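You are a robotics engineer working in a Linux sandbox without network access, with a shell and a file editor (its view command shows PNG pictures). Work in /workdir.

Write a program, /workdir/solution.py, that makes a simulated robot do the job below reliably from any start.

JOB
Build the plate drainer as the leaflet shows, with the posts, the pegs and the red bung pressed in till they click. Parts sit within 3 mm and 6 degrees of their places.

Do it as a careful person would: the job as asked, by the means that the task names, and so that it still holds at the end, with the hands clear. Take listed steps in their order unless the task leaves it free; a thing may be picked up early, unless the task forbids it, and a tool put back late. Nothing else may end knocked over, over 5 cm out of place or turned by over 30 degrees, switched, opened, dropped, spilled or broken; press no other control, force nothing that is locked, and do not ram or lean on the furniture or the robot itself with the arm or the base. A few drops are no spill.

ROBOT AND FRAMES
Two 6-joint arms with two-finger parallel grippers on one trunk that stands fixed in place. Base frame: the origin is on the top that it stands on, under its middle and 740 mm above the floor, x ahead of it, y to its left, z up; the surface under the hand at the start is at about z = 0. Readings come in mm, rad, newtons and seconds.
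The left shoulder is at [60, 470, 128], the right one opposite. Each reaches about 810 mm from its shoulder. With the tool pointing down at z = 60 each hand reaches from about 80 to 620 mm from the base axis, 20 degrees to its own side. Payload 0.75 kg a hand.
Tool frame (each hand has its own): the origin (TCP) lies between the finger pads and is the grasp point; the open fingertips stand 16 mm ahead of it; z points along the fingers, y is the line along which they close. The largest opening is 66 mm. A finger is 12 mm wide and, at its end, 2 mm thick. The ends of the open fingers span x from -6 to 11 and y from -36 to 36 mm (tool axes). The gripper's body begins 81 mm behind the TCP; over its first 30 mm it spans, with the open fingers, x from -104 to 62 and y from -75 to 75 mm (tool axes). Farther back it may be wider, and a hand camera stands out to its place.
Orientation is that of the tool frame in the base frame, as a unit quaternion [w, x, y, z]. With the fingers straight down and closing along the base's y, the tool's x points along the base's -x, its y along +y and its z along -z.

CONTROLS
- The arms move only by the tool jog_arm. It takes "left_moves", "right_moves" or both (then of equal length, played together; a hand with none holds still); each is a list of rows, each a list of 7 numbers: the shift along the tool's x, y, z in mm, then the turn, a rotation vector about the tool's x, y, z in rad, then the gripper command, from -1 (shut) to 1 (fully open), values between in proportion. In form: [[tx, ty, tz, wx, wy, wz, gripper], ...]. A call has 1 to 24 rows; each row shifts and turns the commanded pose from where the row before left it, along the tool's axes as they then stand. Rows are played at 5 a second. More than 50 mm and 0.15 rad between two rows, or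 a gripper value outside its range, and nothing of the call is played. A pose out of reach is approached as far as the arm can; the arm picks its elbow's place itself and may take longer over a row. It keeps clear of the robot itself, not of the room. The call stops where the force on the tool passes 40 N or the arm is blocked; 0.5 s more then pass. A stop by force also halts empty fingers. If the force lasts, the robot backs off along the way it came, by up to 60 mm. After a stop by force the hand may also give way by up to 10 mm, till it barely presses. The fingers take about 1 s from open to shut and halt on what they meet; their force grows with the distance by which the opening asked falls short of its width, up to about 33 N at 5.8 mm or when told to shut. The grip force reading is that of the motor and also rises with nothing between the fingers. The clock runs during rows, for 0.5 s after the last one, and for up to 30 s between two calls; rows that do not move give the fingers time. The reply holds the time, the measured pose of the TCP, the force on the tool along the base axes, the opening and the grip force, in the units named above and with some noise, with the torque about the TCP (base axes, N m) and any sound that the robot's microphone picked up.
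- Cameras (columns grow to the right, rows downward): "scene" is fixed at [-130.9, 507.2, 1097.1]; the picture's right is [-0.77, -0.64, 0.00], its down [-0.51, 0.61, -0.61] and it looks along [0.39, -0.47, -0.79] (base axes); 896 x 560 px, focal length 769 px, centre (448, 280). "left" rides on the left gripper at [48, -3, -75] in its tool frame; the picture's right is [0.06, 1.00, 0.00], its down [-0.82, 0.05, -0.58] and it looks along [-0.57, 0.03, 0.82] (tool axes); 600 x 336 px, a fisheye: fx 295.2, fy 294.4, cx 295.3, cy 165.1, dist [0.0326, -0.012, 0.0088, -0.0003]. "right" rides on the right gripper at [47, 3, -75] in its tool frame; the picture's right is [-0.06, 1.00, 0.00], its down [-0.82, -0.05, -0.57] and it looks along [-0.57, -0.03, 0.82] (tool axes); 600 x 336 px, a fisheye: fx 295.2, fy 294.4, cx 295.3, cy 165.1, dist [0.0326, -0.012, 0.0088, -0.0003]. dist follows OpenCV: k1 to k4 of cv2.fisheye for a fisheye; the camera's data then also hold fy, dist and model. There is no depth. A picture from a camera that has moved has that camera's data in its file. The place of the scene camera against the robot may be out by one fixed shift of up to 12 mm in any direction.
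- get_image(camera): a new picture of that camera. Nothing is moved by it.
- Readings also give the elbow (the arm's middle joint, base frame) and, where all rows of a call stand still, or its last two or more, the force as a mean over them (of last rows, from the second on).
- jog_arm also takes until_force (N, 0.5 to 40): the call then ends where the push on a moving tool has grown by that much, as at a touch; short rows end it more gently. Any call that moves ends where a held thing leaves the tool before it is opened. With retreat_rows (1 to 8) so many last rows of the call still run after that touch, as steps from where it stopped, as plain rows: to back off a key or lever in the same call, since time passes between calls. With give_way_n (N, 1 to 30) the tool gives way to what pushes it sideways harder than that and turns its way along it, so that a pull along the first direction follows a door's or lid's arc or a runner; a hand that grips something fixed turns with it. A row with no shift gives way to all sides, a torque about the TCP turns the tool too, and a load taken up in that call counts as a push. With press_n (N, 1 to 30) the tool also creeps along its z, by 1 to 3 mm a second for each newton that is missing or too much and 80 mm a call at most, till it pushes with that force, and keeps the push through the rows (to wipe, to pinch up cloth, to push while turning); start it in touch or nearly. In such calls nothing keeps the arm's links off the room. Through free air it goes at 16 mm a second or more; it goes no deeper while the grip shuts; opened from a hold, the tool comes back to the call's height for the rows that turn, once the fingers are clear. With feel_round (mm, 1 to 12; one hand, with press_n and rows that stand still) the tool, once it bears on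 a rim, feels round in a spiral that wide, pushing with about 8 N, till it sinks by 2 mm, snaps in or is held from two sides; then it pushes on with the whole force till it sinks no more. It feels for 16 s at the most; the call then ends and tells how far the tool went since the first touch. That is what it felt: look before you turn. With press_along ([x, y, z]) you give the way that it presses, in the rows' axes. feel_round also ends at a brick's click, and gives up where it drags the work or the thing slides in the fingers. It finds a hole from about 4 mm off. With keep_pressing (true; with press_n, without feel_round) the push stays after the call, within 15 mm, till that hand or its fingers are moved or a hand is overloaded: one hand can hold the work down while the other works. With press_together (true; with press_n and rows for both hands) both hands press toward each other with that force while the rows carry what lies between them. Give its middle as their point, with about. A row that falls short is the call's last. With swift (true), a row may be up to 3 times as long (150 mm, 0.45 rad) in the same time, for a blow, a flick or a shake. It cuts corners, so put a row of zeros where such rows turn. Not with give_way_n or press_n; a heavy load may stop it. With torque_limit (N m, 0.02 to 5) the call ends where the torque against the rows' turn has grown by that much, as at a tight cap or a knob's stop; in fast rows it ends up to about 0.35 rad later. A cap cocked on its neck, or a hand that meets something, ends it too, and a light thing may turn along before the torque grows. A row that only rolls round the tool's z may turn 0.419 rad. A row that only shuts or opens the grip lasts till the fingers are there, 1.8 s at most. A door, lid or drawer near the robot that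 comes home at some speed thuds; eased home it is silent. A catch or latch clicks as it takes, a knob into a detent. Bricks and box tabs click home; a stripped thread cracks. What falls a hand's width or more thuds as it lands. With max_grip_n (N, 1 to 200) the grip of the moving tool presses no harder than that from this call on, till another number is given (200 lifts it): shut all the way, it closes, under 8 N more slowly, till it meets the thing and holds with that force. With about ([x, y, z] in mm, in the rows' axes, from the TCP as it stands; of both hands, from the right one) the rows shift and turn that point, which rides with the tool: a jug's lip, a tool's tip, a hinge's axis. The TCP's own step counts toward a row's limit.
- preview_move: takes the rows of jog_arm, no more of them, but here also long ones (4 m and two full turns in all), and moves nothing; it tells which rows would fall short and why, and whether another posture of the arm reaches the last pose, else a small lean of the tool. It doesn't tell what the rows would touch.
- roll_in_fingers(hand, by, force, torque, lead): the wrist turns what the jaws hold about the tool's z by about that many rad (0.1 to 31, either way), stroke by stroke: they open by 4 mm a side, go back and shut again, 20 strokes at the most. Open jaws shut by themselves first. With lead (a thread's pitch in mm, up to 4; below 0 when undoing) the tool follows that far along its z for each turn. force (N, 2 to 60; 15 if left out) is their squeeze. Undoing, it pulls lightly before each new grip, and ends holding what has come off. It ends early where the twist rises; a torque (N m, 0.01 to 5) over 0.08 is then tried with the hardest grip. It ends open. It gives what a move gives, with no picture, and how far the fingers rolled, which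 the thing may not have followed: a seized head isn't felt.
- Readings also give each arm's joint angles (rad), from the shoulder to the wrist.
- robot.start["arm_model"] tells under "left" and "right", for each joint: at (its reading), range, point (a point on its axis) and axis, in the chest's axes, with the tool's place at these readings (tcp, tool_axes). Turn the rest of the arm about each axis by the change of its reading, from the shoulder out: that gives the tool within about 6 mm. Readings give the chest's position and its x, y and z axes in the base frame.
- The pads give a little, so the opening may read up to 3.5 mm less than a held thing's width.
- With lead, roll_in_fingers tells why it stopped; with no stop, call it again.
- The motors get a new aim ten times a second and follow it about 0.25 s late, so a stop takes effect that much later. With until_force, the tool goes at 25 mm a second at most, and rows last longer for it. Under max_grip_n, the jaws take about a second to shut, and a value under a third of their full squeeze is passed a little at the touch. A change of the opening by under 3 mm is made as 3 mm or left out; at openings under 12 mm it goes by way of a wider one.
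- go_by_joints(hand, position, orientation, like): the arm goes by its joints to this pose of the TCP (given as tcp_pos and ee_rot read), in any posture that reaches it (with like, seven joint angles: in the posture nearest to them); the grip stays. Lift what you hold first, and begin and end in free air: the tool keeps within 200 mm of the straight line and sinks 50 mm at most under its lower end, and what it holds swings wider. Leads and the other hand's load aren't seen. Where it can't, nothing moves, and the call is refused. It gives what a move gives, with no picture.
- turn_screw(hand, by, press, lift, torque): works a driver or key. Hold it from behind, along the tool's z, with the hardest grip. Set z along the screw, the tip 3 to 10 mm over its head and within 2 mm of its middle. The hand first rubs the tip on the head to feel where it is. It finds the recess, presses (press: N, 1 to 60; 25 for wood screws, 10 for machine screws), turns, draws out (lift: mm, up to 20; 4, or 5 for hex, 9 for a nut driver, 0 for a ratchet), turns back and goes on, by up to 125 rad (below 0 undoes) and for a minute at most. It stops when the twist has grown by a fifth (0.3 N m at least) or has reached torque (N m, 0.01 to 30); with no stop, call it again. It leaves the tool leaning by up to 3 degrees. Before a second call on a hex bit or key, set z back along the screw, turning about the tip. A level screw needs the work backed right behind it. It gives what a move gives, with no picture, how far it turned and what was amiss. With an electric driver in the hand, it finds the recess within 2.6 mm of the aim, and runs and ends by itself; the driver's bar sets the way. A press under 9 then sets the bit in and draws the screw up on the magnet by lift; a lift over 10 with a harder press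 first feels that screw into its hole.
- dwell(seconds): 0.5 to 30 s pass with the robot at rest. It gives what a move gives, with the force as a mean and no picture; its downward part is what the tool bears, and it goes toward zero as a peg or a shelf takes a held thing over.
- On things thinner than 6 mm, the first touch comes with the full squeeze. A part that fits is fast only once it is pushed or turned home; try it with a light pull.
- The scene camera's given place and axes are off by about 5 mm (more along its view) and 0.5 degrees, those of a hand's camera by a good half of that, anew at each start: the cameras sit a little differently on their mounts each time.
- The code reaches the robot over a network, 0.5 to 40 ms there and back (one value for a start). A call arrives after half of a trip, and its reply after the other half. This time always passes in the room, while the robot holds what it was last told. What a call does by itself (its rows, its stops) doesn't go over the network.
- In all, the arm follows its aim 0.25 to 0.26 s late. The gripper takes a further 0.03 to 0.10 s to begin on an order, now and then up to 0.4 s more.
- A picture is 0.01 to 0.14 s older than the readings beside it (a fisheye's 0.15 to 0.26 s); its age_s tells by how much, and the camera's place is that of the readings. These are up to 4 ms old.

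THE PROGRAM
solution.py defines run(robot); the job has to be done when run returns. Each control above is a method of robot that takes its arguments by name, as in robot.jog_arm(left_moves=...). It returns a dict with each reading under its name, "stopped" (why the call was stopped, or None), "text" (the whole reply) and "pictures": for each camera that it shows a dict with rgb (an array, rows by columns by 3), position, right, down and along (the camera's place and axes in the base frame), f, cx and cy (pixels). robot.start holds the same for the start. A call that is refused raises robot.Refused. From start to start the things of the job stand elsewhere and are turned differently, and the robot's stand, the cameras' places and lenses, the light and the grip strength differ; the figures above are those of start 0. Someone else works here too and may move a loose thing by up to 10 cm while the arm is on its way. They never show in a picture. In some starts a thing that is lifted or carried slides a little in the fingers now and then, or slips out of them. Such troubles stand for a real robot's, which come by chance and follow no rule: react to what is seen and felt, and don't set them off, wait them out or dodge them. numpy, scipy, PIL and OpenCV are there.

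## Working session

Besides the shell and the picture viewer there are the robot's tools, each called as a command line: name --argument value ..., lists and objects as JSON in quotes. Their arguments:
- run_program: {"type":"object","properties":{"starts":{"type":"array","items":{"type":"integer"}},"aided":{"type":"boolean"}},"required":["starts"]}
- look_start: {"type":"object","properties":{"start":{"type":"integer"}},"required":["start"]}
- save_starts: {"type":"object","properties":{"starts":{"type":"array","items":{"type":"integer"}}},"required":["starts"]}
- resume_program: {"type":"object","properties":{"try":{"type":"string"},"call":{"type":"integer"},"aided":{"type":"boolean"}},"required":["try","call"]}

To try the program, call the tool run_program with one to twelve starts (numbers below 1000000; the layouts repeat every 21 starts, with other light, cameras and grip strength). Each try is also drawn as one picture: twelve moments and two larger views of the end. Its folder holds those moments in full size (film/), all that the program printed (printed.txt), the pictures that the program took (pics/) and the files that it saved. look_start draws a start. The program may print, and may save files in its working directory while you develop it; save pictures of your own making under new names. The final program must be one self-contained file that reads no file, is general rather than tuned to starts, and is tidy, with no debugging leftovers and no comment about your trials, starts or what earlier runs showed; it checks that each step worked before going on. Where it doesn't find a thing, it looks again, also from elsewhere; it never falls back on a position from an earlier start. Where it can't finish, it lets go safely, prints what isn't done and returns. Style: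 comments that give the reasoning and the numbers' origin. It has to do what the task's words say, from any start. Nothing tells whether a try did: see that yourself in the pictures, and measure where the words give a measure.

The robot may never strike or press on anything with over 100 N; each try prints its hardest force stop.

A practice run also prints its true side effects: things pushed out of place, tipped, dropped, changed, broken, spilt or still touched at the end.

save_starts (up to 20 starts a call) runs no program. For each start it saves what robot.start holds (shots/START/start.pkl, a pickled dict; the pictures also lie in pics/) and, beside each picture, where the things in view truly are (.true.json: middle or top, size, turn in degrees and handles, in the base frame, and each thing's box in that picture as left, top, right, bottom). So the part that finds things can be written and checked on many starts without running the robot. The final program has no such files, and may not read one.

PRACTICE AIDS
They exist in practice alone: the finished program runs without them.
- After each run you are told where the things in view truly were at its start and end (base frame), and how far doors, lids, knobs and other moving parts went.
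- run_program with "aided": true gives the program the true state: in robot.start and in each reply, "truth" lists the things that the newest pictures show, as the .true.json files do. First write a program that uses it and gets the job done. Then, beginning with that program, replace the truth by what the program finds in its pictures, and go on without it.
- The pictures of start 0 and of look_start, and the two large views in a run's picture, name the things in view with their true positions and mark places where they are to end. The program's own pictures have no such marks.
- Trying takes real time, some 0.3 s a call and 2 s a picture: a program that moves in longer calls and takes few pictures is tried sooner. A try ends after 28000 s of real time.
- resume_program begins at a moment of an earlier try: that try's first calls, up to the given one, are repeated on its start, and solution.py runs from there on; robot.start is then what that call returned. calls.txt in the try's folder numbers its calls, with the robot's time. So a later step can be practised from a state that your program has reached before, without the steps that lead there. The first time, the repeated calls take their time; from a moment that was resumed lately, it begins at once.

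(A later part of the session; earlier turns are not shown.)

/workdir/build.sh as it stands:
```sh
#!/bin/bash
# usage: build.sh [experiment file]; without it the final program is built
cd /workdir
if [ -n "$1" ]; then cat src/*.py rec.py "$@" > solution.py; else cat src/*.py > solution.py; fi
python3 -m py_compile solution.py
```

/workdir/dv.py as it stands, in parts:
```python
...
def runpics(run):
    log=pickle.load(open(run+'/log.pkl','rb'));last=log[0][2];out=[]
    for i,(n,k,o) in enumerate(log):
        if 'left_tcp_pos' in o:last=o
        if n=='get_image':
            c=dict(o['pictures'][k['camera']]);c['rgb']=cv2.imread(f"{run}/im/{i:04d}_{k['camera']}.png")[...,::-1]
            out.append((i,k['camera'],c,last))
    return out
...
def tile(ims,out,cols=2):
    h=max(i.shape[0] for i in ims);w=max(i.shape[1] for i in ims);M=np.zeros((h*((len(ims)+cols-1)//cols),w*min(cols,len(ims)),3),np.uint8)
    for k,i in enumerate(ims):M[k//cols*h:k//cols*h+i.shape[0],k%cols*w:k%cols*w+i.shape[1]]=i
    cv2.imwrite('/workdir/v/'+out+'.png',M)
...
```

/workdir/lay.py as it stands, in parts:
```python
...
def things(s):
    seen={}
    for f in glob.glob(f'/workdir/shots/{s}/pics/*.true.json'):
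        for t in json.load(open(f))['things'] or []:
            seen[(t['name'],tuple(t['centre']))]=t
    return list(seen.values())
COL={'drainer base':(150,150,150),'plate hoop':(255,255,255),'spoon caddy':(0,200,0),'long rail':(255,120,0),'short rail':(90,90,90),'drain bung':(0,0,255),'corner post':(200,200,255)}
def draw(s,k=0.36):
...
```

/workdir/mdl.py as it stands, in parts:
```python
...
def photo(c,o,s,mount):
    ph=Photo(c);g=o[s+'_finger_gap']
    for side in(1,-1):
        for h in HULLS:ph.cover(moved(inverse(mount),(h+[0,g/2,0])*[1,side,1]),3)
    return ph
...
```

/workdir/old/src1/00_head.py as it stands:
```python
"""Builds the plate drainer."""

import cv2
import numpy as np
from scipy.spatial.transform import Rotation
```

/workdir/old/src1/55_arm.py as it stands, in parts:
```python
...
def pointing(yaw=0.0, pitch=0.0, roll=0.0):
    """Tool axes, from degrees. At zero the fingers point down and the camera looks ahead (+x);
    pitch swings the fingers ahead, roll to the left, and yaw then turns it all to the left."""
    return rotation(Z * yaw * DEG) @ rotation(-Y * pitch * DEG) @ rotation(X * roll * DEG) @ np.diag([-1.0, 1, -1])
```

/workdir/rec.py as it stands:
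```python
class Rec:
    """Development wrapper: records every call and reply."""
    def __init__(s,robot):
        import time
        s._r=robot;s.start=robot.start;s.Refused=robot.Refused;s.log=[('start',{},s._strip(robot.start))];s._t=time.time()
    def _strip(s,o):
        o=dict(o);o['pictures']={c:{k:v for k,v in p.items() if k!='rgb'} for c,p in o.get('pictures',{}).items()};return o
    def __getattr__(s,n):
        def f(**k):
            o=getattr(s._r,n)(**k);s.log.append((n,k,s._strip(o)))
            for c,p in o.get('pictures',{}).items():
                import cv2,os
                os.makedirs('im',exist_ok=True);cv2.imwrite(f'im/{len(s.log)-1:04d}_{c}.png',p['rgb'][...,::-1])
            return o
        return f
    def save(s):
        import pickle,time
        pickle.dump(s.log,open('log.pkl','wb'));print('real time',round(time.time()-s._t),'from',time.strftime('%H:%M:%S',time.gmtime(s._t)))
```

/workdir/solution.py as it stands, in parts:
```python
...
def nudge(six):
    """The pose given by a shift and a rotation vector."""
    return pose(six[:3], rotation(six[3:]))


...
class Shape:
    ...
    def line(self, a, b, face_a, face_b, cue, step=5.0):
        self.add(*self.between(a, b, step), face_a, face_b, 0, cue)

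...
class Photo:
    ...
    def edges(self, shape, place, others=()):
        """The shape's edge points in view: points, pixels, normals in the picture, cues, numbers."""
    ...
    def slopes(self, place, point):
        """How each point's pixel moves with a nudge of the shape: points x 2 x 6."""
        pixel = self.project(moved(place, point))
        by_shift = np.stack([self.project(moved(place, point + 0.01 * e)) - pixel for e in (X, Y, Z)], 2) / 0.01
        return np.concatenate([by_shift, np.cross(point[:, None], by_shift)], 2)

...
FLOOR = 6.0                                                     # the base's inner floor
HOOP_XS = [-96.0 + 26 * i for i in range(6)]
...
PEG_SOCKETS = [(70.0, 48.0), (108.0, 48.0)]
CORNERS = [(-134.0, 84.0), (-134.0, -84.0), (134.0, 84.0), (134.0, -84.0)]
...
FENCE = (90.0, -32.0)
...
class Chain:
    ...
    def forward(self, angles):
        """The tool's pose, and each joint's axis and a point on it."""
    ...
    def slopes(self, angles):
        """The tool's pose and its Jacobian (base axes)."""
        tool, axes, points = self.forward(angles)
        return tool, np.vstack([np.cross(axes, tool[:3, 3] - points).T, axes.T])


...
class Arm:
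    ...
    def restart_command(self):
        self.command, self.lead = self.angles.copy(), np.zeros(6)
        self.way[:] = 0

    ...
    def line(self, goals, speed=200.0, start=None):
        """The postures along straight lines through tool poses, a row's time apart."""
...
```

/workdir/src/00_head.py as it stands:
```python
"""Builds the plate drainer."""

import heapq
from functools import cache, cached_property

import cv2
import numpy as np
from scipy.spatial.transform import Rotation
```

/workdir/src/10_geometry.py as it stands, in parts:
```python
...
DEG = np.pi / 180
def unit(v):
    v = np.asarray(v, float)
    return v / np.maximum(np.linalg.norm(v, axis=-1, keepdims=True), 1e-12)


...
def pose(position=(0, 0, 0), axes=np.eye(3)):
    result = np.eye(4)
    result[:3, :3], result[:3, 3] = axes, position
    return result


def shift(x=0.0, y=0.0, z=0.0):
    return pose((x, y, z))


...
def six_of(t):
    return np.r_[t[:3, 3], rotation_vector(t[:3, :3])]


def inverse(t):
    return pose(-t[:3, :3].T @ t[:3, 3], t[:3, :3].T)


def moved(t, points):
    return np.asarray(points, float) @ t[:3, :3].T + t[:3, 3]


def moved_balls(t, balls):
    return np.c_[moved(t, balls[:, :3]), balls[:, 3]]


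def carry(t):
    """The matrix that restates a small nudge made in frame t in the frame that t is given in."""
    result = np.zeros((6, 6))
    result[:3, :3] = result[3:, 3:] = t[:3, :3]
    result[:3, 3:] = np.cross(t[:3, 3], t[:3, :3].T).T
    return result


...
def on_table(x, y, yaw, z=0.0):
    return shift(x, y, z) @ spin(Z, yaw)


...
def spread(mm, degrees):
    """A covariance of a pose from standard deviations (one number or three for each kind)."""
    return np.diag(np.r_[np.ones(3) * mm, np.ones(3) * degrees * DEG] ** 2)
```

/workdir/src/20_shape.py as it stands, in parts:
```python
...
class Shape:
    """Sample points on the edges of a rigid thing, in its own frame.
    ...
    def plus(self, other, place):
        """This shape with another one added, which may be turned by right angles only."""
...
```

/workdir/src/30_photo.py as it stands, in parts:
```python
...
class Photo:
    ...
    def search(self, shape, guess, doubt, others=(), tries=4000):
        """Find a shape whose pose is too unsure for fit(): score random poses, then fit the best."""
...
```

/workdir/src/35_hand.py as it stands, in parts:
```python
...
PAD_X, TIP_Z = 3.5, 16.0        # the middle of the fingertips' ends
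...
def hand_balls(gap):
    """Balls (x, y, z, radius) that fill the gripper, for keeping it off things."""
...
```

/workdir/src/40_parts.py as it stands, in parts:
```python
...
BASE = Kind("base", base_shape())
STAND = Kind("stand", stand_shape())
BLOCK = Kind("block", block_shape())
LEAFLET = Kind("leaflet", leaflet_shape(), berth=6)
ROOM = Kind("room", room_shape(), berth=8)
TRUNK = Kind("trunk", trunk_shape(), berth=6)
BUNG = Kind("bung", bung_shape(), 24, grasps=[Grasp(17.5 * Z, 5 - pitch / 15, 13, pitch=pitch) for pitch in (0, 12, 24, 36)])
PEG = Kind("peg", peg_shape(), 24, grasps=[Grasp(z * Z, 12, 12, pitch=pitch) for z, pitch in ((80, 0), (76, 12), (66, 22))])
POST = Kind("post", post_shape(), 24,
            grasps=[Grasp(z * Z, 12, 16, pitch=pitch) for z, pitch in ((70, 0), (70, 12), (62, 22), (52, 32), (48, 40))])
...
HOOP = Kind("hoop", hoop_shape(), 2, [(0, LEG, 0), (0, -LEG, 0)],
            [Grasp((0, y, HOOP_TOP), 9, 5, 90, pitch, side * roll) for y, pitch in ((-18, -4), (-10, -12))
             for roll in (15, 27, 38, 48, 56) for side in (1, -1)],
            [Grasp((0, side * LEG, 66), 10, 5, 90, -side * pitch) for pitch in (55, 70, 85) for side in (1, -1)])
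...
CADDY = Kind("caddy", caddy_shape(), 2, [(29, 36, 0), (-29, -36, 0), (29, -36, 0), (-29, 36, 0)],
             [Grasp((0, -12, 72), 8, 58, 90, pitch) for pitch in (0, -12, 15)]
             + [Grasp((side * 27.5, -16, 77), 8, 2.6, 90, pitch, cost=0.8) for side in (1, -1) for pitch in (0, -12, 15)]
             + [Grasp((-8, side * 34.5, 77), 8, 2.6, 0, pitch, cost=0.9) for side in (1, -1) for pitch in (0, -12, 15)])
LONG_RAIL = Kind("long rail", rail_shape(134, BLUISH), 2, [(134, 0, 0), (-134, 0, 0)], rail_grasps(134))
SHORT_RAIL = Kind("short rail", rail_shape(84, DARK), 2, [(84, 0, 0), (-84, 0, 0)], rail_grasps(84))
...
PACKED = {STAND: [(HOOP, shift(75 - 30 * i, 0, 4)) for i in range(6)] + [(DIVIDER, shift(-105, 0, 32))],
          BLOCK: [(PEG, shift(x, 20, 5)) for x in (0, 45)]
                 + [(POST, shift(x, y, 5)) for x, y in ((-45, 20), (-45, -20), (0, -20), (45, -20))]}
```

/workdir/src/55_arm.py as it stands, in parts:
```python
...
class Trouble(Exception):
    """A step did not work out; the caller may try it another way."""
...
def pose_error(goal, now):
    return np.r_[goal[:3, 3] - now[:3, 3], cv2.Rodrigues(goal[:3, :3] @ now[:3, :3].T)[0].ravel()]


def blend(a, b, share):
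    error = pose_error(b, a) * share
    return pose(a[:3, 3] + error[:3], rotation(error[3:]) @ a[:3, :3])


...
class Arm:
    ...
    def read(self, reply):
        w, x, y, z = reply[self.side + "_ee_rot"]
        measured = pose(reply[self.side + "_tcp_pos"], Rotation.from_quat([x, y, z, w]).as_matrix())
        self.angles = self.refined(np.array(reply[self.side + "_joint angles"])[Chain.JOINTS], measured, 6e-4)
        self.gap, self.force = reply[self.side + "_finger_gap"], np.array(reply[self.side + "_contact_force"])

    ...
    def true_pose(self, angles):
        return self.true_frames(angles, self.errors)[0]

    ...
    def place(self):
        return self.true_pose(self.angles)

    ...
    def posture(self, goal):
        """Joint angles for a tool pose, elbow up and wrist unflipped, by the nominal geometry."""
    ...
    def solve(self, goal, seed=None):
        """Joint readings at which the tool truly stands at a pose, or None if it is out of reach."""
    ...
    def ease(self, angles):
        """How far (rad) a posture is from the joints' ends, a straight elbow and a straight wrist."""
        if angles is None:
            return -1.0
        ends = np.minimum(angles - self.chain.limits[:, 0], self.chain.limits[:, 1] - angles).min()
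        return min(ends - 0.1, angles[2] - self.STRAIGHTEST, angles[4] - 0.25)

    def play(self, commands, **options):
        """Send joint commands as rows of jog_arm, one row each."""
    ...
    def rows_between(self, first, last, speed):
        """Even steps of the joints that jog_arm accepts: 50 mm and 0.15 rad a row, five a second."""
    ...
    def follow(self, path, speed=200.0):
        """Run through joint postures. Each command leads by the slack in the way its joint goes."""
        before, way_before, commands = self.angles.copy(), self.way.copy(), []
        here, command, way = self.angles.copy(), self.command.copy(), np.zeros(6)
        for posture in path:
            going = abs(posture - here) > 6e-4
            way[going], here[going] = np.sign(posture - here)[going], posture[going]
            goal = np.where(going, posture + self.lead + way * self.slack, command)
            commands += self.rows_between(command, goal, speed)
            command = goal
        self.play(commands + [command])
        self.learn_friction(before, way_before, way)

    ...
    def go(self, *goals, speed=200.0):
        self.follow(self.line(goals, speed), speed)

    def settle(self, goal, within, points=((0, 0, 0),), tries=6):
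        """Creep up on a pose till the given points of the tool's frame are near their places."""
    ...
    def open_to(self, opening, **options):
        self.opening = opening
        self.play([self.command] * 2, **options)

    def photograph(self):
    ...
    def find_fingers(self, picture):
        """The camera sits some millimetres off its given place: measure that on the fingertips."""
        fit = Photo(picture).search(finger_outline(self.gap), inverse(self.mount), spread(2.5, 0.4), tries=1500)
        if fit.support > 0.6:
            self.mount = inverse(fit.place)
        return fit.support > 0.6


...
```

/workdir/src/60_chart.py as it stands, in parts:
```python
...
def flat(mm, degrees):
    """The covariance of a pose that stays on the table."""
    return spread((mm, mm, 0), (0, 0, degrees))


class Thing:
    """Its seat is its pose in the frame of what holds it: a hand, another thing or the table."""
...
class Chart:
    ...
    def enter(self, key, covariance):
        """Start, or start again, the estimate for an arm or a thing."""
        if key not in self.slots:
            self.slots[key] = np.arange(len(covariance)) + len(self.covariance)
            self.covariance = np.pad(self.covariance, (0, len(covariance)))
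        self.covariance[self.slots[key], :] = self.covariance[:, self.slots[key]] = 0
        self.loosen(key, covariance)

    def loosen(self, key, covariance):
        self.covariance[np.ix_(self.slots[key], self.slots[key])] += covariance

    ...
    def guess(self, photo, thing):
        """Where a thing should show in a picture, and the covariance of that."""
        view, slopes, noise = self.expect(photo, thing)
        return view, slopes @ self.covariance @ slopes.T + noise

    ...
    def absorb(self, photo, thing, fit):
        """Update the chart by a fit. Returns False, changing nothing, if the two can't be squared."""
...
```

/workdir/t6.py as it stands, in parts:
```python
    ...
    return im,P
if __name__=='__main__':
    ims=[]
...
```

```bash
cd /workdir && cat > src/70_space.py <<'EOF'
# ---------------------------------------------------------------------------------------------
# Planning: postures and ways that keep an arm clear of everything known.
# ---------------------------------------------------------------------------------------------

FAR, NEAR = 16.0, 2.5       # clearances: for quick moves (the tool sags by up to 10 mm), for slow ones
STANDOFF = 60.0             # the hand comes straight at a part, and leaves it, over this distance


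def strain(angles):
    """How unhandy a posture is: a stretched arm and a straight or twisted wrist place badly."""
    return (2 * max(0.9 - angles[2], 0) + 2 * max(0.8 - angles[4], 0) + 0.4 * abs(angles[3])
            + max(abs(angles[5]) - 2.3, 0) + 2 * max(angles[2] - 2.4, 0))


def effort(a, b):
    return float(np.linalg.norm((a - b) * (1, 1, 1, 0.4, 0.5, 0.3)))


def load(opening, part=None, seat=None):
    """Balls, in the tool's frame, for the hand and what it holds."""
    balls = hand_balls(round(opening))
    return balls if part is None else np.vstack([balls, moved_balls(part.seat if seat is None else seat, part.kind.shape.balls)])


class Space:
    """A snapshot of what one arm has to keep clear of."""

    def __init__(self, arm, things, other_arm):
        self.arm, self.other_arm = arm, other_arm
        self.solids = [(thing.kind, inverse(thing.place)) for thing in things]
        bounds = np.array([thing.kind.shape.bounds for thing in things])
        self.middles = np.array([moved(thing.place, b.mean(0)) for thing, b in zip(things, bounds)])
        self.halves = np.array([abs(thing.place[:3, :3]) @ (b[1] - b[0]) / 2 for thing, b in zip(things, bounds)])

    @staticmethod
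    def between(a, b):
        return (np.linalg.norm(a[:, None, :3] - b[:, :3], axis=2) - a[:, 3:] - b[:, 3]).min()

    def gap(self, balls, enough):
        outside = np.maximum(abs(balls[:, None, :3] - self.middles) - self.halves, 0)
        rough = (np.linalg.norm(outside, axis=2) - balls[:, 3:]).min(0)
        # Fingertips may graze the table when they take something off it.
        least = min(enough, (balls[:, 2] - balls[:, 3]).min() + NEAR + 1)
        for (kind, back), distance in zip(self.solids, rough):
            if distance < least + kind.berth:
                least = kind.shape.gap(moved_balls(back, balls), least + kind.berth) - kind.berth
        return least

    def clearance(self, angles, in_hand, enough=60.0):
        balls = self.arm.balls(angles, in_hand)
        links, hand = balls[:-len(in_hand)], balls[-len(in_hand):]
        # Links are drawn generously, so the hand may come right up to those of its own arm.
        own = self.between(links[:-3], hand) + 20
        return min(self.gap(balls, enough), own, self.between(balls, self.other_arm) - 6)

    def stretch(self, first, last, in_hand, seed=None):
        """The postures at both ends of a straight move, and its clearance; None if it won't do."""
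        count, path, least = int(np.linalg.norm(last[:3, 3] - first[:3, 3]) / 15) + 2, [seed], FAR
        for share in np.linspace(0, 1, count):
            path.append(self.arm.solve(blend(first, last, share), path[-1]))
            if self.arm.ease(path[-1]) < 0:
                return None
            least = min(least, self.clearance(path[-1], in_hand, least))
            if least < NEAR:
                return None
        return path[1], path[-1], least

    def passable(self, a, b, in_hand):
        """Whether the joints may run straight from a to b; tight ends must widen out on the way."""
        ends = [min(self.clearance(angles, in_hand, FAR), FAR) - 1.5 for angles in (a, b)]
        probes = np.array([self.arm.balls(angles, in_hand)[:, :3] for angles in np.linspace(a, b, 5)])
        length = 4 * np.linalg.norm(np.diff(probes, axis=0), axis=2).max() + 1e-6
        gone = 0.0
        while gone < length:
            need = min(FAR - 1.5, ends[0] + 0.1 * gone, ends[1] + 0.1 * (length - gone))
            spare = self.clearance(a + (b - a) * gone / length, in_hand) - need
            if spare < 0:
                return False
            gone += max(spare, 8)
        return True

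    def route(self, goal, in_hand):
        """The cheapest way to a posture over a few higher or drawn-in ones, or None."""
        start, arm = self.arm.angles, self.arm
        if self.passable(start, goal, in_hand):
            return [goal]
        anchors = [start, goal, (start + goal) / 2]
        vias = [arm.solve(shift(z=rise) @ arm.true_pose(q), q) for q in anchors for rise in (50, 110, 170)]
        vias += [q - np.array([0, lean, 0, 0, 0, 0]) for q in anchors for lean in (0.15, 0.35)]
        random = np.random.default_rng(0)
        for _ in range(3):
            nodes = [start, goal] + [q for q in vias if arm.ease(q) > 0 and self.clearance(q, in_hand, FAR) >= FAR]
            queue, reached = [(0.0, 0.0, [0])], set()
            while queue:
                _, cost, path = heapq.heappop(queue)
                if path[-1] in reached or (len(path) > 1 and not self.passable(*(nodes[i] for i in path[-2:]), in_hand)):
                    continue
                if path[-1] == 1:
                    return [nodes[i] for i in path[1:]]
                reached.add(path[-1])
                for i in set(range(len(nodes))) - reached:
                    further = cost + effort(nodes[path[-1]], nodes[i]) + 0.05
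                    heapq.heappush(queue, (further + effort(nodes[i], goal), further, path + [i]))
            vias += [start + (goal - start) * random.uniform(-0.2, 1.2, 6) + random.normal((0, -0.2, 0, 0, 0, 0), 0.25)
                     for _ in range(20)]
        return None

    def visits(self, frame, kind, grasp, seat, rise, count=5):
        """Ways to have a hand at a part that stands at `frame`: (cost, turn), the best first.

        The open hand must be able to come and go along its fingers, and the shut one to carry the
        part, which has the pose `seat` in the hand, straight up or down over `rise`.
        """
        postures = [(self.arm.posture(frame @ turn @ inverse(seat)), turn) for turn in kind.turns]
        postures = sorted((p for p in postures if self.arm.ease(p[0]) > -0.25), key=lambda p: strain(p[0]))
        found, shut = [], load(grasp.width)
        for rough, turn in postures:
            tool = frame @ turn @ inverse(seat)
            coming = self.stretch(tool, tool @ shift(z=-STANDOFF), load(grasp.opening), rough)
            lifting = coming and self.stretch(tool, shift(z=rise) @ tool, shut, coming[0])
            if lifting:
                found.append((strain(coming[0]) + 4 / min(coming[2], lifting[2]), turn))
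                if len(found) == count:
                    break
        return sorted(found, key=lambda visit: visit[0])


EOF
cat > src/75_bench.py <<'EOF'
# ---------------------------------------------------------------------------------------------
# The bench: both arms, the things found so far, and looking at them.
# ---------------------------------------------------------------------------------------------

class Bench:
    # The line of sight, in the camera's frame, through the middle of the band above the fingers.
    SIGHT = unit((0, -0.3, 1))

    def __init__(self, robot):
        self.left, self.right = self.arms = Arm(robot, "left"), Arm(robot, "right")
        self.chart, self.things = Chart(self.arms), [Thing(TRUNK, np.eye(4))]

    def add(self, kind, seat, doubt, holder=None):
        thing = Thing(kind, seat, holder)
        self.things.append(thing)
        self.chart.enter(thing, doubt)
        return thing

    def all(self, kind):
        return [thing for thing in self.things if thing.kind is kind]

    def contents(self, holder):
        return [thing for thing in self.things if thing.holder is holder]

    def other(self, arm):
        return self.right if arm is self.left else self.left

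    def load(self, arm):
        return load(max(arm.gap, arm.opening), *self.contents(arm))

    def space(self, arm, *skip):
        other = self.other(arm)
        things = [thing for thing in self.things if thing not in skip and thing.holder is not arm]
        return Space(arm, things, other.balls(other.angles, load(other.gap)))

    def travel(self, arm, goal):
        """Go to a posture, round whatever is in the way."""
        route = None if arm.ease(goal) < -0.05 else self.space(arm).route(goal, self.load(arm))
        if route is None:
            raise Trouble(f"the {arm.side} arm finds no free way")
        arm.follow(route)

    def park(self, arm):
        """Rest an arm high on its own side, out of the other's way."""
        side = 1 if arm is self.left else -1
        goal = arm.solve(pose((290, side * 370, 270), pointing(-side * 25)))
        if effort(arm.angles, goal) > 0.1:
            self.travel(arm, goal)

    def viewpoints(self, arm, target, distance, pitches=(-10, 10, 28, 45), rolls=(0,)):
        """Postures from which a point is in plain view, the nearest first."""
        space, in_hand, options = self.space(arm), self.load(arm), []
        for yaw, pitch, roll in product(range(-180, 180, 20), pitches, rolls):
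            axes = pointing(yaw, pitch, roll)
            tool = pose(target - axes @ moved(arm.mount, self.SIGHT * distance), axes)
            rough = arm.posture(tool)
            if arm.ease(rough) > 0:
                options.append((effort(arm.angles, rough) + strain(rough) + abs(pitch - 10) / 100, tool, rough))
        for _, tool, rough in sorted(options, key=lambda option: option[0]):
            angles = arm.solve(tool, rough)
            if arm.ease(angles) > 0 and space.clearance(angles, in_hand, FAR + 4) > FAR + 3:
                yield angles

    def whole(self, thing):
        """A thing's shape and the things that this stands for: packed parts count with their holder."""
        shape, members = thing.kind.shape, self.contents(thing) if thing.kind in PACKED else []
        for member in members:
            shape = shape.plus(member.kind.shape, member.seat)
        return shape, [thing] + members

    def in_front(self, photo, members):
        """Everything else that may hide edges in a picture, the other arm included."""
        back, other, body = inverse(photo.camera), self.other(photo.arm), Shape()
        balls = other.balls(other.angles, load(other.gap))
        body.bars = np.c_[balls[:, :3] - balls[:, 3:] * Z, balls[:, :3] + balls[:, 3:] * Z, balls[:, 3] + 1]
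        return [(body, back)] + [(thing.kind.shape, back @ thing.place) for thing in self.things if thing not in members]

    def measure(self, photo, thing):
        shape, members = self.whole(thing)
        return photo.search(shape, *self.chart.guess(photo, thing), self.in_front(photo, members))

    def see(self, photo, thing, least=0.5):
        """Correct the chart by a thing's edges in a picture. Returns whether it showed as expected."""
        fit = self.measure(photo, thing)
        return fit.count >= 20 and fit.support >= least and self.chart.absorb(photo, thing, fit)


EOF
python3 - <<'EOF'
h=open('/workdir/src/00_head.py').read().replace('cached_property\n','cached_property\nfrom itertools import product\n');open('/workdir/src/00_head.py','w').write(h)
s=open('/workdir/src/55_arm.py').read()
s=s.replace("""            commands += self.rows_between(command, goal, speed)
            command = goal
        self.play(commands + [command])
""","""            rows = self.rows_between(command, goal, speed)
            # The motors lag by a good row, so a long run rests for one lest it cut the next corner.
            commands += rows + [goal] * (len(rows) > 1)
            command = goal
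        self.play(commands + [command] * (len(rows) == 1))
""")
open('/workdir/src/55_arm.py','w').write(s)
EOF
cat > x0.py <<'EOF'
# experiment scaffolding: seeds from the truth
import os,time
ROOMS={0:((723,-578,1),(547,-168,1)),1:((746,-637,0),(551,-221,0.4)),14:((721,-592,0),(525,-185,0))}
def run(robot):
    robot=Rec(robot)
    np.set_printoptions(suppress=True,linewidth=200,precision=2)
    n=int(os.getcwd().split('start')[-1].split('_')[0])
    try: go(robot,n)
    finally: robot.save()
def seeded(robot,n):
    B=Bench(robot);L,R=B.arms
    for a in B.arms:a.find_fingers(robot.start['pictures'][a.side])
    T={}
    for name,x,y,yaw in TRUE[n%21]:T.setdefault(name,[]).append(on_table(x,y,yaw*DEG))
    r,l=ROOMS[n%21]
    B.add(ROOM,on_table(*r[:2],r[2]*DEG),flat(10,1));B.add(LEAFLET,on_table(*l[:2],l[2]*DEG),flat(10,1))
    base=B.add(BASE,T['drainer base'][0],flat(1,.3))
    h=T['plate hoop'];c=np.mean([t[:3,3] for t in h],0)
    stand=B.add(STAND,pose(c,h[0][:3,:3]),flat(5,1.5));block=B.add(BLOCK,T['corner post'][0]@shift(45,20),flat(5,2))
    for H in(stand,block):
        for k,s in PACKED[H.kind]:B.add(k,s,spread(.2,.3),H)
    for name,k in(('spoon caddy',CADDY),('drain bung',BUNG),('long rail',LONG_RAIL),('short rail',SHORT_RAIL)):
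        for t in T.get(name,[]):B.add(k,t,flat(5,2))
    B.park(L)
    for arm in(R,L):
        if arm is L:B.park(R)
        used=[]
        for k in range(5):
            c=moved(base.place,(-60 if arm is L else (0,-40,40,0,60)[k],0,16))
            for q in B.viewpoints(arm,c,(340,290,260,300,240)[k]+(40 if arm is L else 0),rolls=(0,) if k==0 else(-22,0,22)):
                if all(np.linalg.norm((q-u)*(1,1,1,1,1,.5))>0.75 for u in used):break
            used.append(q);B.travel(arm,q);look(B,arm,base)
    B.park(L)
    return B,base,stand,block
def look(B,arm,*things,ph=None):
    ph=ph or arm.photograph();out=[]
    for t in things:
        g,d=B.chart.guess(ph,t);f=B.measure(ph,t);e=six_of(inverse(g)@f.place)
        ok=f.count>=20 and f.support>=0.45 and B.chart.absorb(ph,t,f);out.append(ok)
        print(f'  [{len(arm.robot.log)-1}] {arm.side[0]} {t.kind.name} n={f.count} s={f.support:.2f}',e[:3],e[3:]/DEG,'' if ok else 'REJECTED')
    snap(B,ph,things)
    return all(out)
def snap(B,ph,things):
    import pickle
    os.makedirs('ov',exist_ok=True);n=len(ph.arm.robot.log)-1
    pickle.dump(dict(side=ph.arm.side,cam=ph.camera,clear=cv2.imencode('.png',ph.clear)[1],things=[(t.kind.name,t.place,t in things or t.holder in things and t.holder.kind in PACKED) for t in B.things]),open(f'ov/{n:04d}.pkl','wb'))
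def said(arm):
    t=[l for l in arm.robot.log[-1][2]['text'].split('\n') if not l.startswith(('left','right','clock','chest'))]
    return ' | '.join(t)
def pick(B,arm,part,grasp,turn,rise):
    goal=lambda back:part.place@turn@grasp.tool@shift(z=-back)
    arm.open_to(grasp.opening);B.travel(arm,arm.solve(goal(STANDOFF)))
    B.chart.loosen(part.root,flat(1.5,.5));look(B,arm,part.root)
    arm.go(goal(15),speed=100);print('  settle',arm.settle(goal(0),1.2,tries=3))
    miss=six_of(inverse(goal(0))@arm.place);q=arm.place
    arm.open_to(0);print('  miss',miss[:3],miss[3:]/DEG,'gap',arm.gap,'moved',pose_error(arm.place,q)[:3],said(arm))
    part.holder,part.seat=arm,shift(-miss[0],0,-miss[2])@inverse(grasp.tool)
    c=carry(inverse(part.seat)@shift(PAD_X,0,8));B.chart.enter(part,c@spread((1,.5,1.2),(2.5 if part.kind is HOOP else .7,2.5,.7))@c.T)
    arm.go(shift(z=rise)@arm.place,speed=60);print('  lifted gap',arm.gap,arm.force,said(arm))
def plan(B,arm,part,frame,rise,depth,grasps=None):
    sp=B.space(arm,part);best=[]
    for g in sorted(grasps or part.kind.grasps,key=lambda g:g.cost):
        if best and g.cost>min(b[0] for b in best):break
        a=sp.visits(part.place,part.kind,g,inverse(g.tool),rise)
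        b=a and (sp.visits(frame,part.kind,g,inverse(g.tool),depth+20) if frame is not None else [(0,None)])
        if b:best.append((g.cost+a[0][0]/2+b[0][0],g,a[0][1],b[0][1]))
    return min(best,key=lambda b:b[0]) if best else None
EOF
python3 - <<'EOF'
import sys;sys.path.insert(0,'/workdir')
import lay
T={n:[(t['name'],*t['centre'][:2],t['yaw']) for t in lay.things(n)] for n in range(20)}
open('/workdir/xt.py','w').write('TRUE='+repr(T)+'\n')
for n in range(20):print(n,len(T[n]),[sum(t[0]==k for t in T[n]) for k in('plate hoop','corner post','long rail','short rail','drain bung','spoon caddy')],end='; ')
EOF
```

```text
0 16 [6, 2, 2, 2, 1, 1]; 1 16 [6, 2, 2, 2, 1, 1]; 2 16 [6, 2, 2, 2, 1, 1]; 3 16 [6, 2, 2, 2, 1, 1]; 4 16 [6, 2, 2, 2, 1, 1]; 5 16 [6, 2, 2, 2, 1, 1]; 6 16 [6, 2, 2, 2, 1, 1]; 7 16 [6, 2, 2, 2, 1, 1]; 8 16 [6, 2, 2, 2, 1, 1]; 9 16 [6, 2, 2, 2, 1, 1]; 10 16 [6, 2, 2, 2, 1, 1]; 11 16 [6, 2, 2, 2, 1, 1]; 12 16 [6, 2, 2, 2, 1, 1]; 13 16 [6, 2, 2, 2, 1, 1]; 14 16 [6, 2, 2, 2, 1, 1]; 15 16 [6, 2, 2, 2, 1, 1]; 16 16 [6, 2, 2, 2, 1, 1]; 17 16 [6, 2, 2, 2, 1, 1]; 18 16 [6, 2, 2, 2, 1, 1]; 19 16 [6, 2, 2, 2, 1, 1]; 
```

```bash
cd /workdir && cat > x1.py <<'EOF'
def state(tag,arm,part,frame):
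    tips=moved(inverse(frame)@part.place,part.kind.tips[:2])-part.kind.tips[:2]
    o=arm.robot.log[-1][2]
    print(f'  {tag}',tips.ravel(),'F',np.array(o.get(arm.side+'_mean force',arm.force)),'gap',arm.gap,'lag',((arm.command-arm.angles)*1e3).round(),said(arm))
def lean(arm,goal,rows=3):
    q=arm.solve(goal,arm.angles)+arm.lead
    arm.play(list(np.linspace(arm.command,q,rows+1)[1:])+[q,q])
def insert(B,arm,part,holder,seat,turn,depth,press):
    frame=lambda:holder.place@seat@turn
    goal=lambda h:shift(z=h)@frame()@inverse(part.seat)
    B.travel(arm,arm.solve(goal(depth+20)))
    L=B.other(arm)
    try:B.travel(L,next(B.viewpoints(L,frame()[:3,3]+(0,0,depth+25),260,pitches=(50,62,75))))
    except (StopIteration,Trouble):
        try:B.travel(L,next(B.viewpoints(L,frame()[:3,3]+(0,0,depth+25),360,pitches=(50,62,75))))
        except (StopIteration,Trouble):print('no watcher')
    B.chart.loosen(holder.root,flat(.7,.2))
    look(B,arm,part,holder);arm.go(goal(depth+8),speed=60)
    look(B,arm,part,holder);w=arm.settle(goal(depth+3),.7,moved(part.seat,part.kind.tips));state('above',arm,part,frame())
    snap(B,L.photograph(),[part,holder])
    arm.go(goal(depth-4),speed=30);state('enter',arm,part,frame())
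    lean(arm,goal(depth/2-4));state('mid',arm,part,frame())
    lean(arm,goal(-4));state('down',arm,part,frame())
    snap(B,L.photograph(),[part,holder]);snap(B,arm.photograph(),[part,holder])
    if press=='own':
        for k in(10,20,30,40,50):
            lean(arm,goal(-k));state(f'lean{k}',arm,part,frame())
        snap(B,L.photograph(),[part,holder])
        lean(arm,goal(0),5);state('relax',arm,part,frame())
    elif press:
        for f in(10,20,30):
            r=arm.robot.jog_arm(**{arm.side+'_moves':[[0,0,0,0,0,0,-1]]*8},press_n=f,press_along=(arm.place[:3,:3].T@-Z).tolist());arm.read(r);state(f'press{f}',arm,part,frame())
        arm.restart_command();snap(B,L.photograph(),[part,holder])
def release(B,arm,part,holder,seat,turn,grasp):
    q=arm.place;arm.open_to(grasp.opening);print('  opened',pose_error(arm.place,q)[:3],said(arm))
    part.holder,part.seat=holder,seat;B.chart.enter(part,spread((1,1,3),1.5))
    arm.go(arm.place@shift(z=-STANDOFF),speed=80)
    B.chart.loosen(holder.root,flat(2,.6));look(B,arm,holder,part);look(B,B.other(arm),holder,part);print('  seat',six_of(inverse(seat)@part.seat)*(1,1,1,57,57,57))
    B.park(B.other(arm))
def job(B,part,holder,seat,rise,depth,press=None):
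    t=time.time();R=B.right;p=plan(B,R,part,holder.place@seat,rise,depth)
    print('==',part.kind.name,'plan',p and round(p[0],2),p and list(part.kind.grasps).index(p[1]),round(time.time()-t,1),'s')
    if not p:return
    pick(B,R,part,p[1],p[2],rise);insert(B,R,part,holder,seat,p[3],depth,press);release(B,R,part,holder,seat,p[3],p[1])
def go(robot,n):
    B,base,stand,block=seeded(robot,n);R=B.right;k=n//21
    def close(t,z):
        B.travel(R,next(B.viewpoints(R,t.place[:3,3]+(0,0,z),230)));look(B,R,t)
    if k in(0,1):
        close(block,40);press='own' if k==0 else 'builtin'
        job(B,B.all(PEG)[0],base,shift(*PEG_SOCKETS[0],8),38,18,press)
        job(B,B.all(POST)[0],base,shift(*CORNERS[3],10),38,18,press)
    if k==2:
        for i in range(2):job(B,B.all(HOOP)[i],base,shift(HOOP_XS[i],0,8),48,24)
        c=B.all(CADDY)[0];close(c,40);job(B,c,base,shift(*FENCE,FLOOR),25,16)
EOF
./build.sh xt.py x0.py x1.py && cat > ov.py <<'EOF'
"""ov.py RUN n1 n2 ... : overlays of the chart on the run's pictures. n may be n:x0,y0,x1,y1"""
from dv import *
KINDS={k.name:k for k in list(globals().values()) if isinstance(k,Kind)}
def loadov(run,n,log=None):
    log=log or pickle.load(open(run+'/log.pkl','rb'));d=pickle.load(open(f'{run}/ov/{n:04d}.pkl','rb'))
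    c=dict(log[n][2]['pictures'][d['side']]);c['rgb']=cv2.imread(f"{run}/im/{n:04d}_{d['side']}.png")[...,::-1]
    ph=Photo(c);ph.clear=cv2.imdecode(d['clear'],0);ph.cam=d['cam'];ph.number=n
    return ph,[(KINDS[k],p,s) for k,p,s in d['things']]
def show(run,n,crop=None,w=900,draw=True,log=None):
    ph,T=loadov(run,n,log);crop=crop or (0,0,600,336);s=w/(crop[2]-crop[0])
    im=cv2.resize((255*(np.clip(ph.rgb,0,255)/255)**.75).astype(np.uint8),None,fx=s,fy=s,interpolation=cv2.INTER_CUBIC)[...,::-1].copy()
    items=[(k.shape,inverse(ph.cam)@p) for k,p,_ in T]
    for (k,p,on),it in zip(T,items):
        if not(on and draw):continue
        _,px,nn,_,_=ph.edges(*it,[x for x in items if x is not it])
        for a,b in zip(px,nn):
            a=(a+.5)*s-.5;t=b[::-1]*(1,-1)*max(1,s*.4);cv2.line(im,tuple(((a-t)*16).astype(int)),tuple(((a+t)*16).astype(int)),(0,255,0) if k.name in('base','stand','block') else (255,0,255),1,cv2.LINE_AA,4)
    im=im[int(crop[1]*s):int(crop[3]*s),int(crop[0]*s):int(crop[2]*s)].copy();cv2.putText(im,f'{run[5:]} {n}',(3,16),0,.55,(0,255,255),1);return im
if __name__=='__main__':
    ims=[];crop=None;w=800;cols=2;draw=True
    for a in sys.argv[1:]:
        if a.startswith('runs'):run=a.rstrip('/');log=pickle.load(open(run+'/log.pkl','rb'))
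        elif a.startswith('c='):crop=tuple(map(int,a[2:].split(','))) if a[2:] else None
        elif a.startswith('w='):w=int(a[2:]);cols=1800//w
        elif a.startswith('d='):draw=a=='d=1'
        else:ims.append(show(run,int(a),crop,w,draw,log))
    tile(ims,'a',cols)
EOF
cat > fake.py <<'EOF'
"""Kinematic stand-in for the robot, to catch crashes before a real try."""
import pickle,numpy as np,sys,os,time
ns={};exec(open('/workdir/solution.py').read(),ns);globals().update({k:v for k,v in ns.items() if k[0]!='_'})
class Fake:
    class Refused(Exception):pass
    def __init__(s,n):
        s.start=pickle.load(open(f'/workdir/shots/{n%21}/start.pkl','rb'));s.A={d:Arm(s,d) for d in('left','right')};s.o=dict(s.start,pictures={},stopped=None,text='')
    def jog_arm(s,**k):
        for d,a in s.A.items():
            for r in k.get(d+'_moves',[]):
                assert np.linalg.norm(r[:3])<=50 and np.linalg.norm(r[3:6])<=.15
                g=a.chain.forward(a.angles)[0]@nudge(np.array(r[:6]))
                for _ in range(5):t,J=a.chain.slopes(a.angles);a.angles=a.angles+np.linalg.lstsq(J,pose_error(g,t),rcond=None)[0]
                s.o[d+'_finger_gap']=max(33*(r[6]+1),5)
            t=a.chain.forward(a.angles)[0];q=Rotation.from_matrix(t[:3,:3]).as_quat()
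            s.o[d+'_tcp_pos']=t[:3,3];s.o[d+'_ee_rot']=[q[3],*q[:3]];s.o[d+'_joint angles']=np.insert(a.angles,2,0)
        return dict(s.o)
    def get_image(s,camera):
        a=s.A[camera];c=a.chain.forward(a.angles)[0]@a.given_mount
        return dict(text='',pictures={camera:dict(s.start['pictures'][camera],rgb=np.zeros((336,600,3),np.uint8),position=c[:3,3],right=c[:3,0],down=c[:3,1],along=c[:3,2])})
if __name__=='__main__':
    n=int(sys.argv[1]);os.makedirs(f'/tmp/f_start{n}',exist_ok=True);os.chdir(f'/tmp/f_start{n}');ns['run'](Fake(n))
EOF
for n in 0 42; do timeout 500 python3 fake.py $n | grep -v REJ | cut -c1-150 | grep -v "lean\|mid\|down"; done
```

```text
== peg plan 0.8 0 0.6 s
  settle 0.8753230118537821
  miss [-0.84 -0.26 -0.  ] [ 0.07 -0.24  0.13] gap 5 moved [0. 0. 0.] 
  lifted gap 5 [-0.7 -0.2  0.1] 
  above [-1.31 -0.4  25.2 ] F [-0.7 -0.2  0.1] gap 5 lag [-0.  0. -0.  0.  0. -0.] 
  enter [-1.44  0.69  7.71] F [-0.7 -0.2  0.1] gap 5 lag [-0.  0. -0.  0.  0. -0.] 
  relax [ 1.5  -0.46  4.18] F [-0.7 -0.2  0.1] gap 5 lag [-0.  0. -0.  0.  0. -0.] 
  opened [0. 0. 0.] 
  seat [0. 0. 0. 0. 0. 0.]
== post plan 0.38 0 0.2 s
  settle 0.805948132130695
  miss [ 0.12 -0.8   0.  ] [-0.   -0.   -0.34] gap 5 moved [0. 0. 0.] 
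  lifted gap 5 [-0.7 -0.2  0.1] 
  above [-0.13 -0.95 21.  ] F [-0.7 -0.2  0.1] gap 5 lag [-0.  0. -0.  0.  0. -0.] 
  enter [ 0.09  0.94 14.01] F [-0.7 -0.2  0.1] gap 5 lag [-0.  0. -0.  0.  0. -0.] 
  relax [ 1.79 -0.34  3.06] F [-0.7 -0.2  0.1] gap 5 lag [-0.  0. -0.  0.  0. -0.] 
  opened [0. 0. 0.] 
  seat [0. 0. 0. 0. 0. 0.]
real time 24 from 13:16:11
== hoop plan 1.18 0 0.4 s
  settle 0.9271732321513736
  miss [ 0.78  0.54 -0.  ] [-0.15  0.22  0.61] gap 5 moved [0. 0. 0.] 
  lifted gap 5 [-0.7 -0.2  0.1] 
  above [ 0.25 -1.57 19.48  0.56 -1.57 20.28] F [-0.7 -0.2  0.1] gap 5 lag [-0.  0. -0.  0.  0. -0.] 
  enter [-0.2   1.58 27.55 -0.53  1.58 26.75] F [-0.7 -0.2  0.1] gap 5 lag [-0.  0. -0.  0.  0. -0.] 
  opened [0. 0. 0.] 
  seat [0. 0. 0. 0. 0. 0.]
== hoop plan 1.35 0 0.4 s
  settle 0.5739781291797482
  miss [-0.49 -0.31 -0.  ] [ 0.09 -0.14  0.32] gap 5 moved [0. 0. 0.] 
  lifted gap 5 [-0.7 -0.2  0.1] 
  above [-0.44 -2.06 19.72 -0.17 -2.06 20.73] F [-0.7 -0.2  0.1] gap 5 lag [-0.  0. -0.  0.  0. -0.] 
  enter [ 0.49  2.04 27.29  0.21  2.05 26.28] F [-0.7 -0.2  0.1] gap 5 lag [-0.  0. -0.  0.  0. -0.] 
  opened [0. 0. 0.] 
  seat [0. 0. 0. 0. 0. 0.]
== caddy plan 0.38 0 0.1 s
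  settle 0.5293019238818955
  miss [-0.29  0.45 -0.  ] [-0.13 -0.08 -0.23] gap 5 moved [0. 0. 0.] 
  lifted gap 5 [-0.7 -0.2  0.1] 
  above [ 0.11  0.44 18.57  0.2   0.37 19.11] F [-0.7 -0.2  0.1] gap 5 lag [-0.  0. -0.  0.  0. -0.] 
  enter [-0.24 -0.2  12.14 -0.33 -0.14 11.91] F [-0.7 -0.2  0.1] gap 5 lag [-0.  0. -0.  0.  0. -0.] 
  opened [ 0. -0.  0.] 
  seat [0. 0. 0. 0. 0. 0.]
real time 28 from 13:16:36
```

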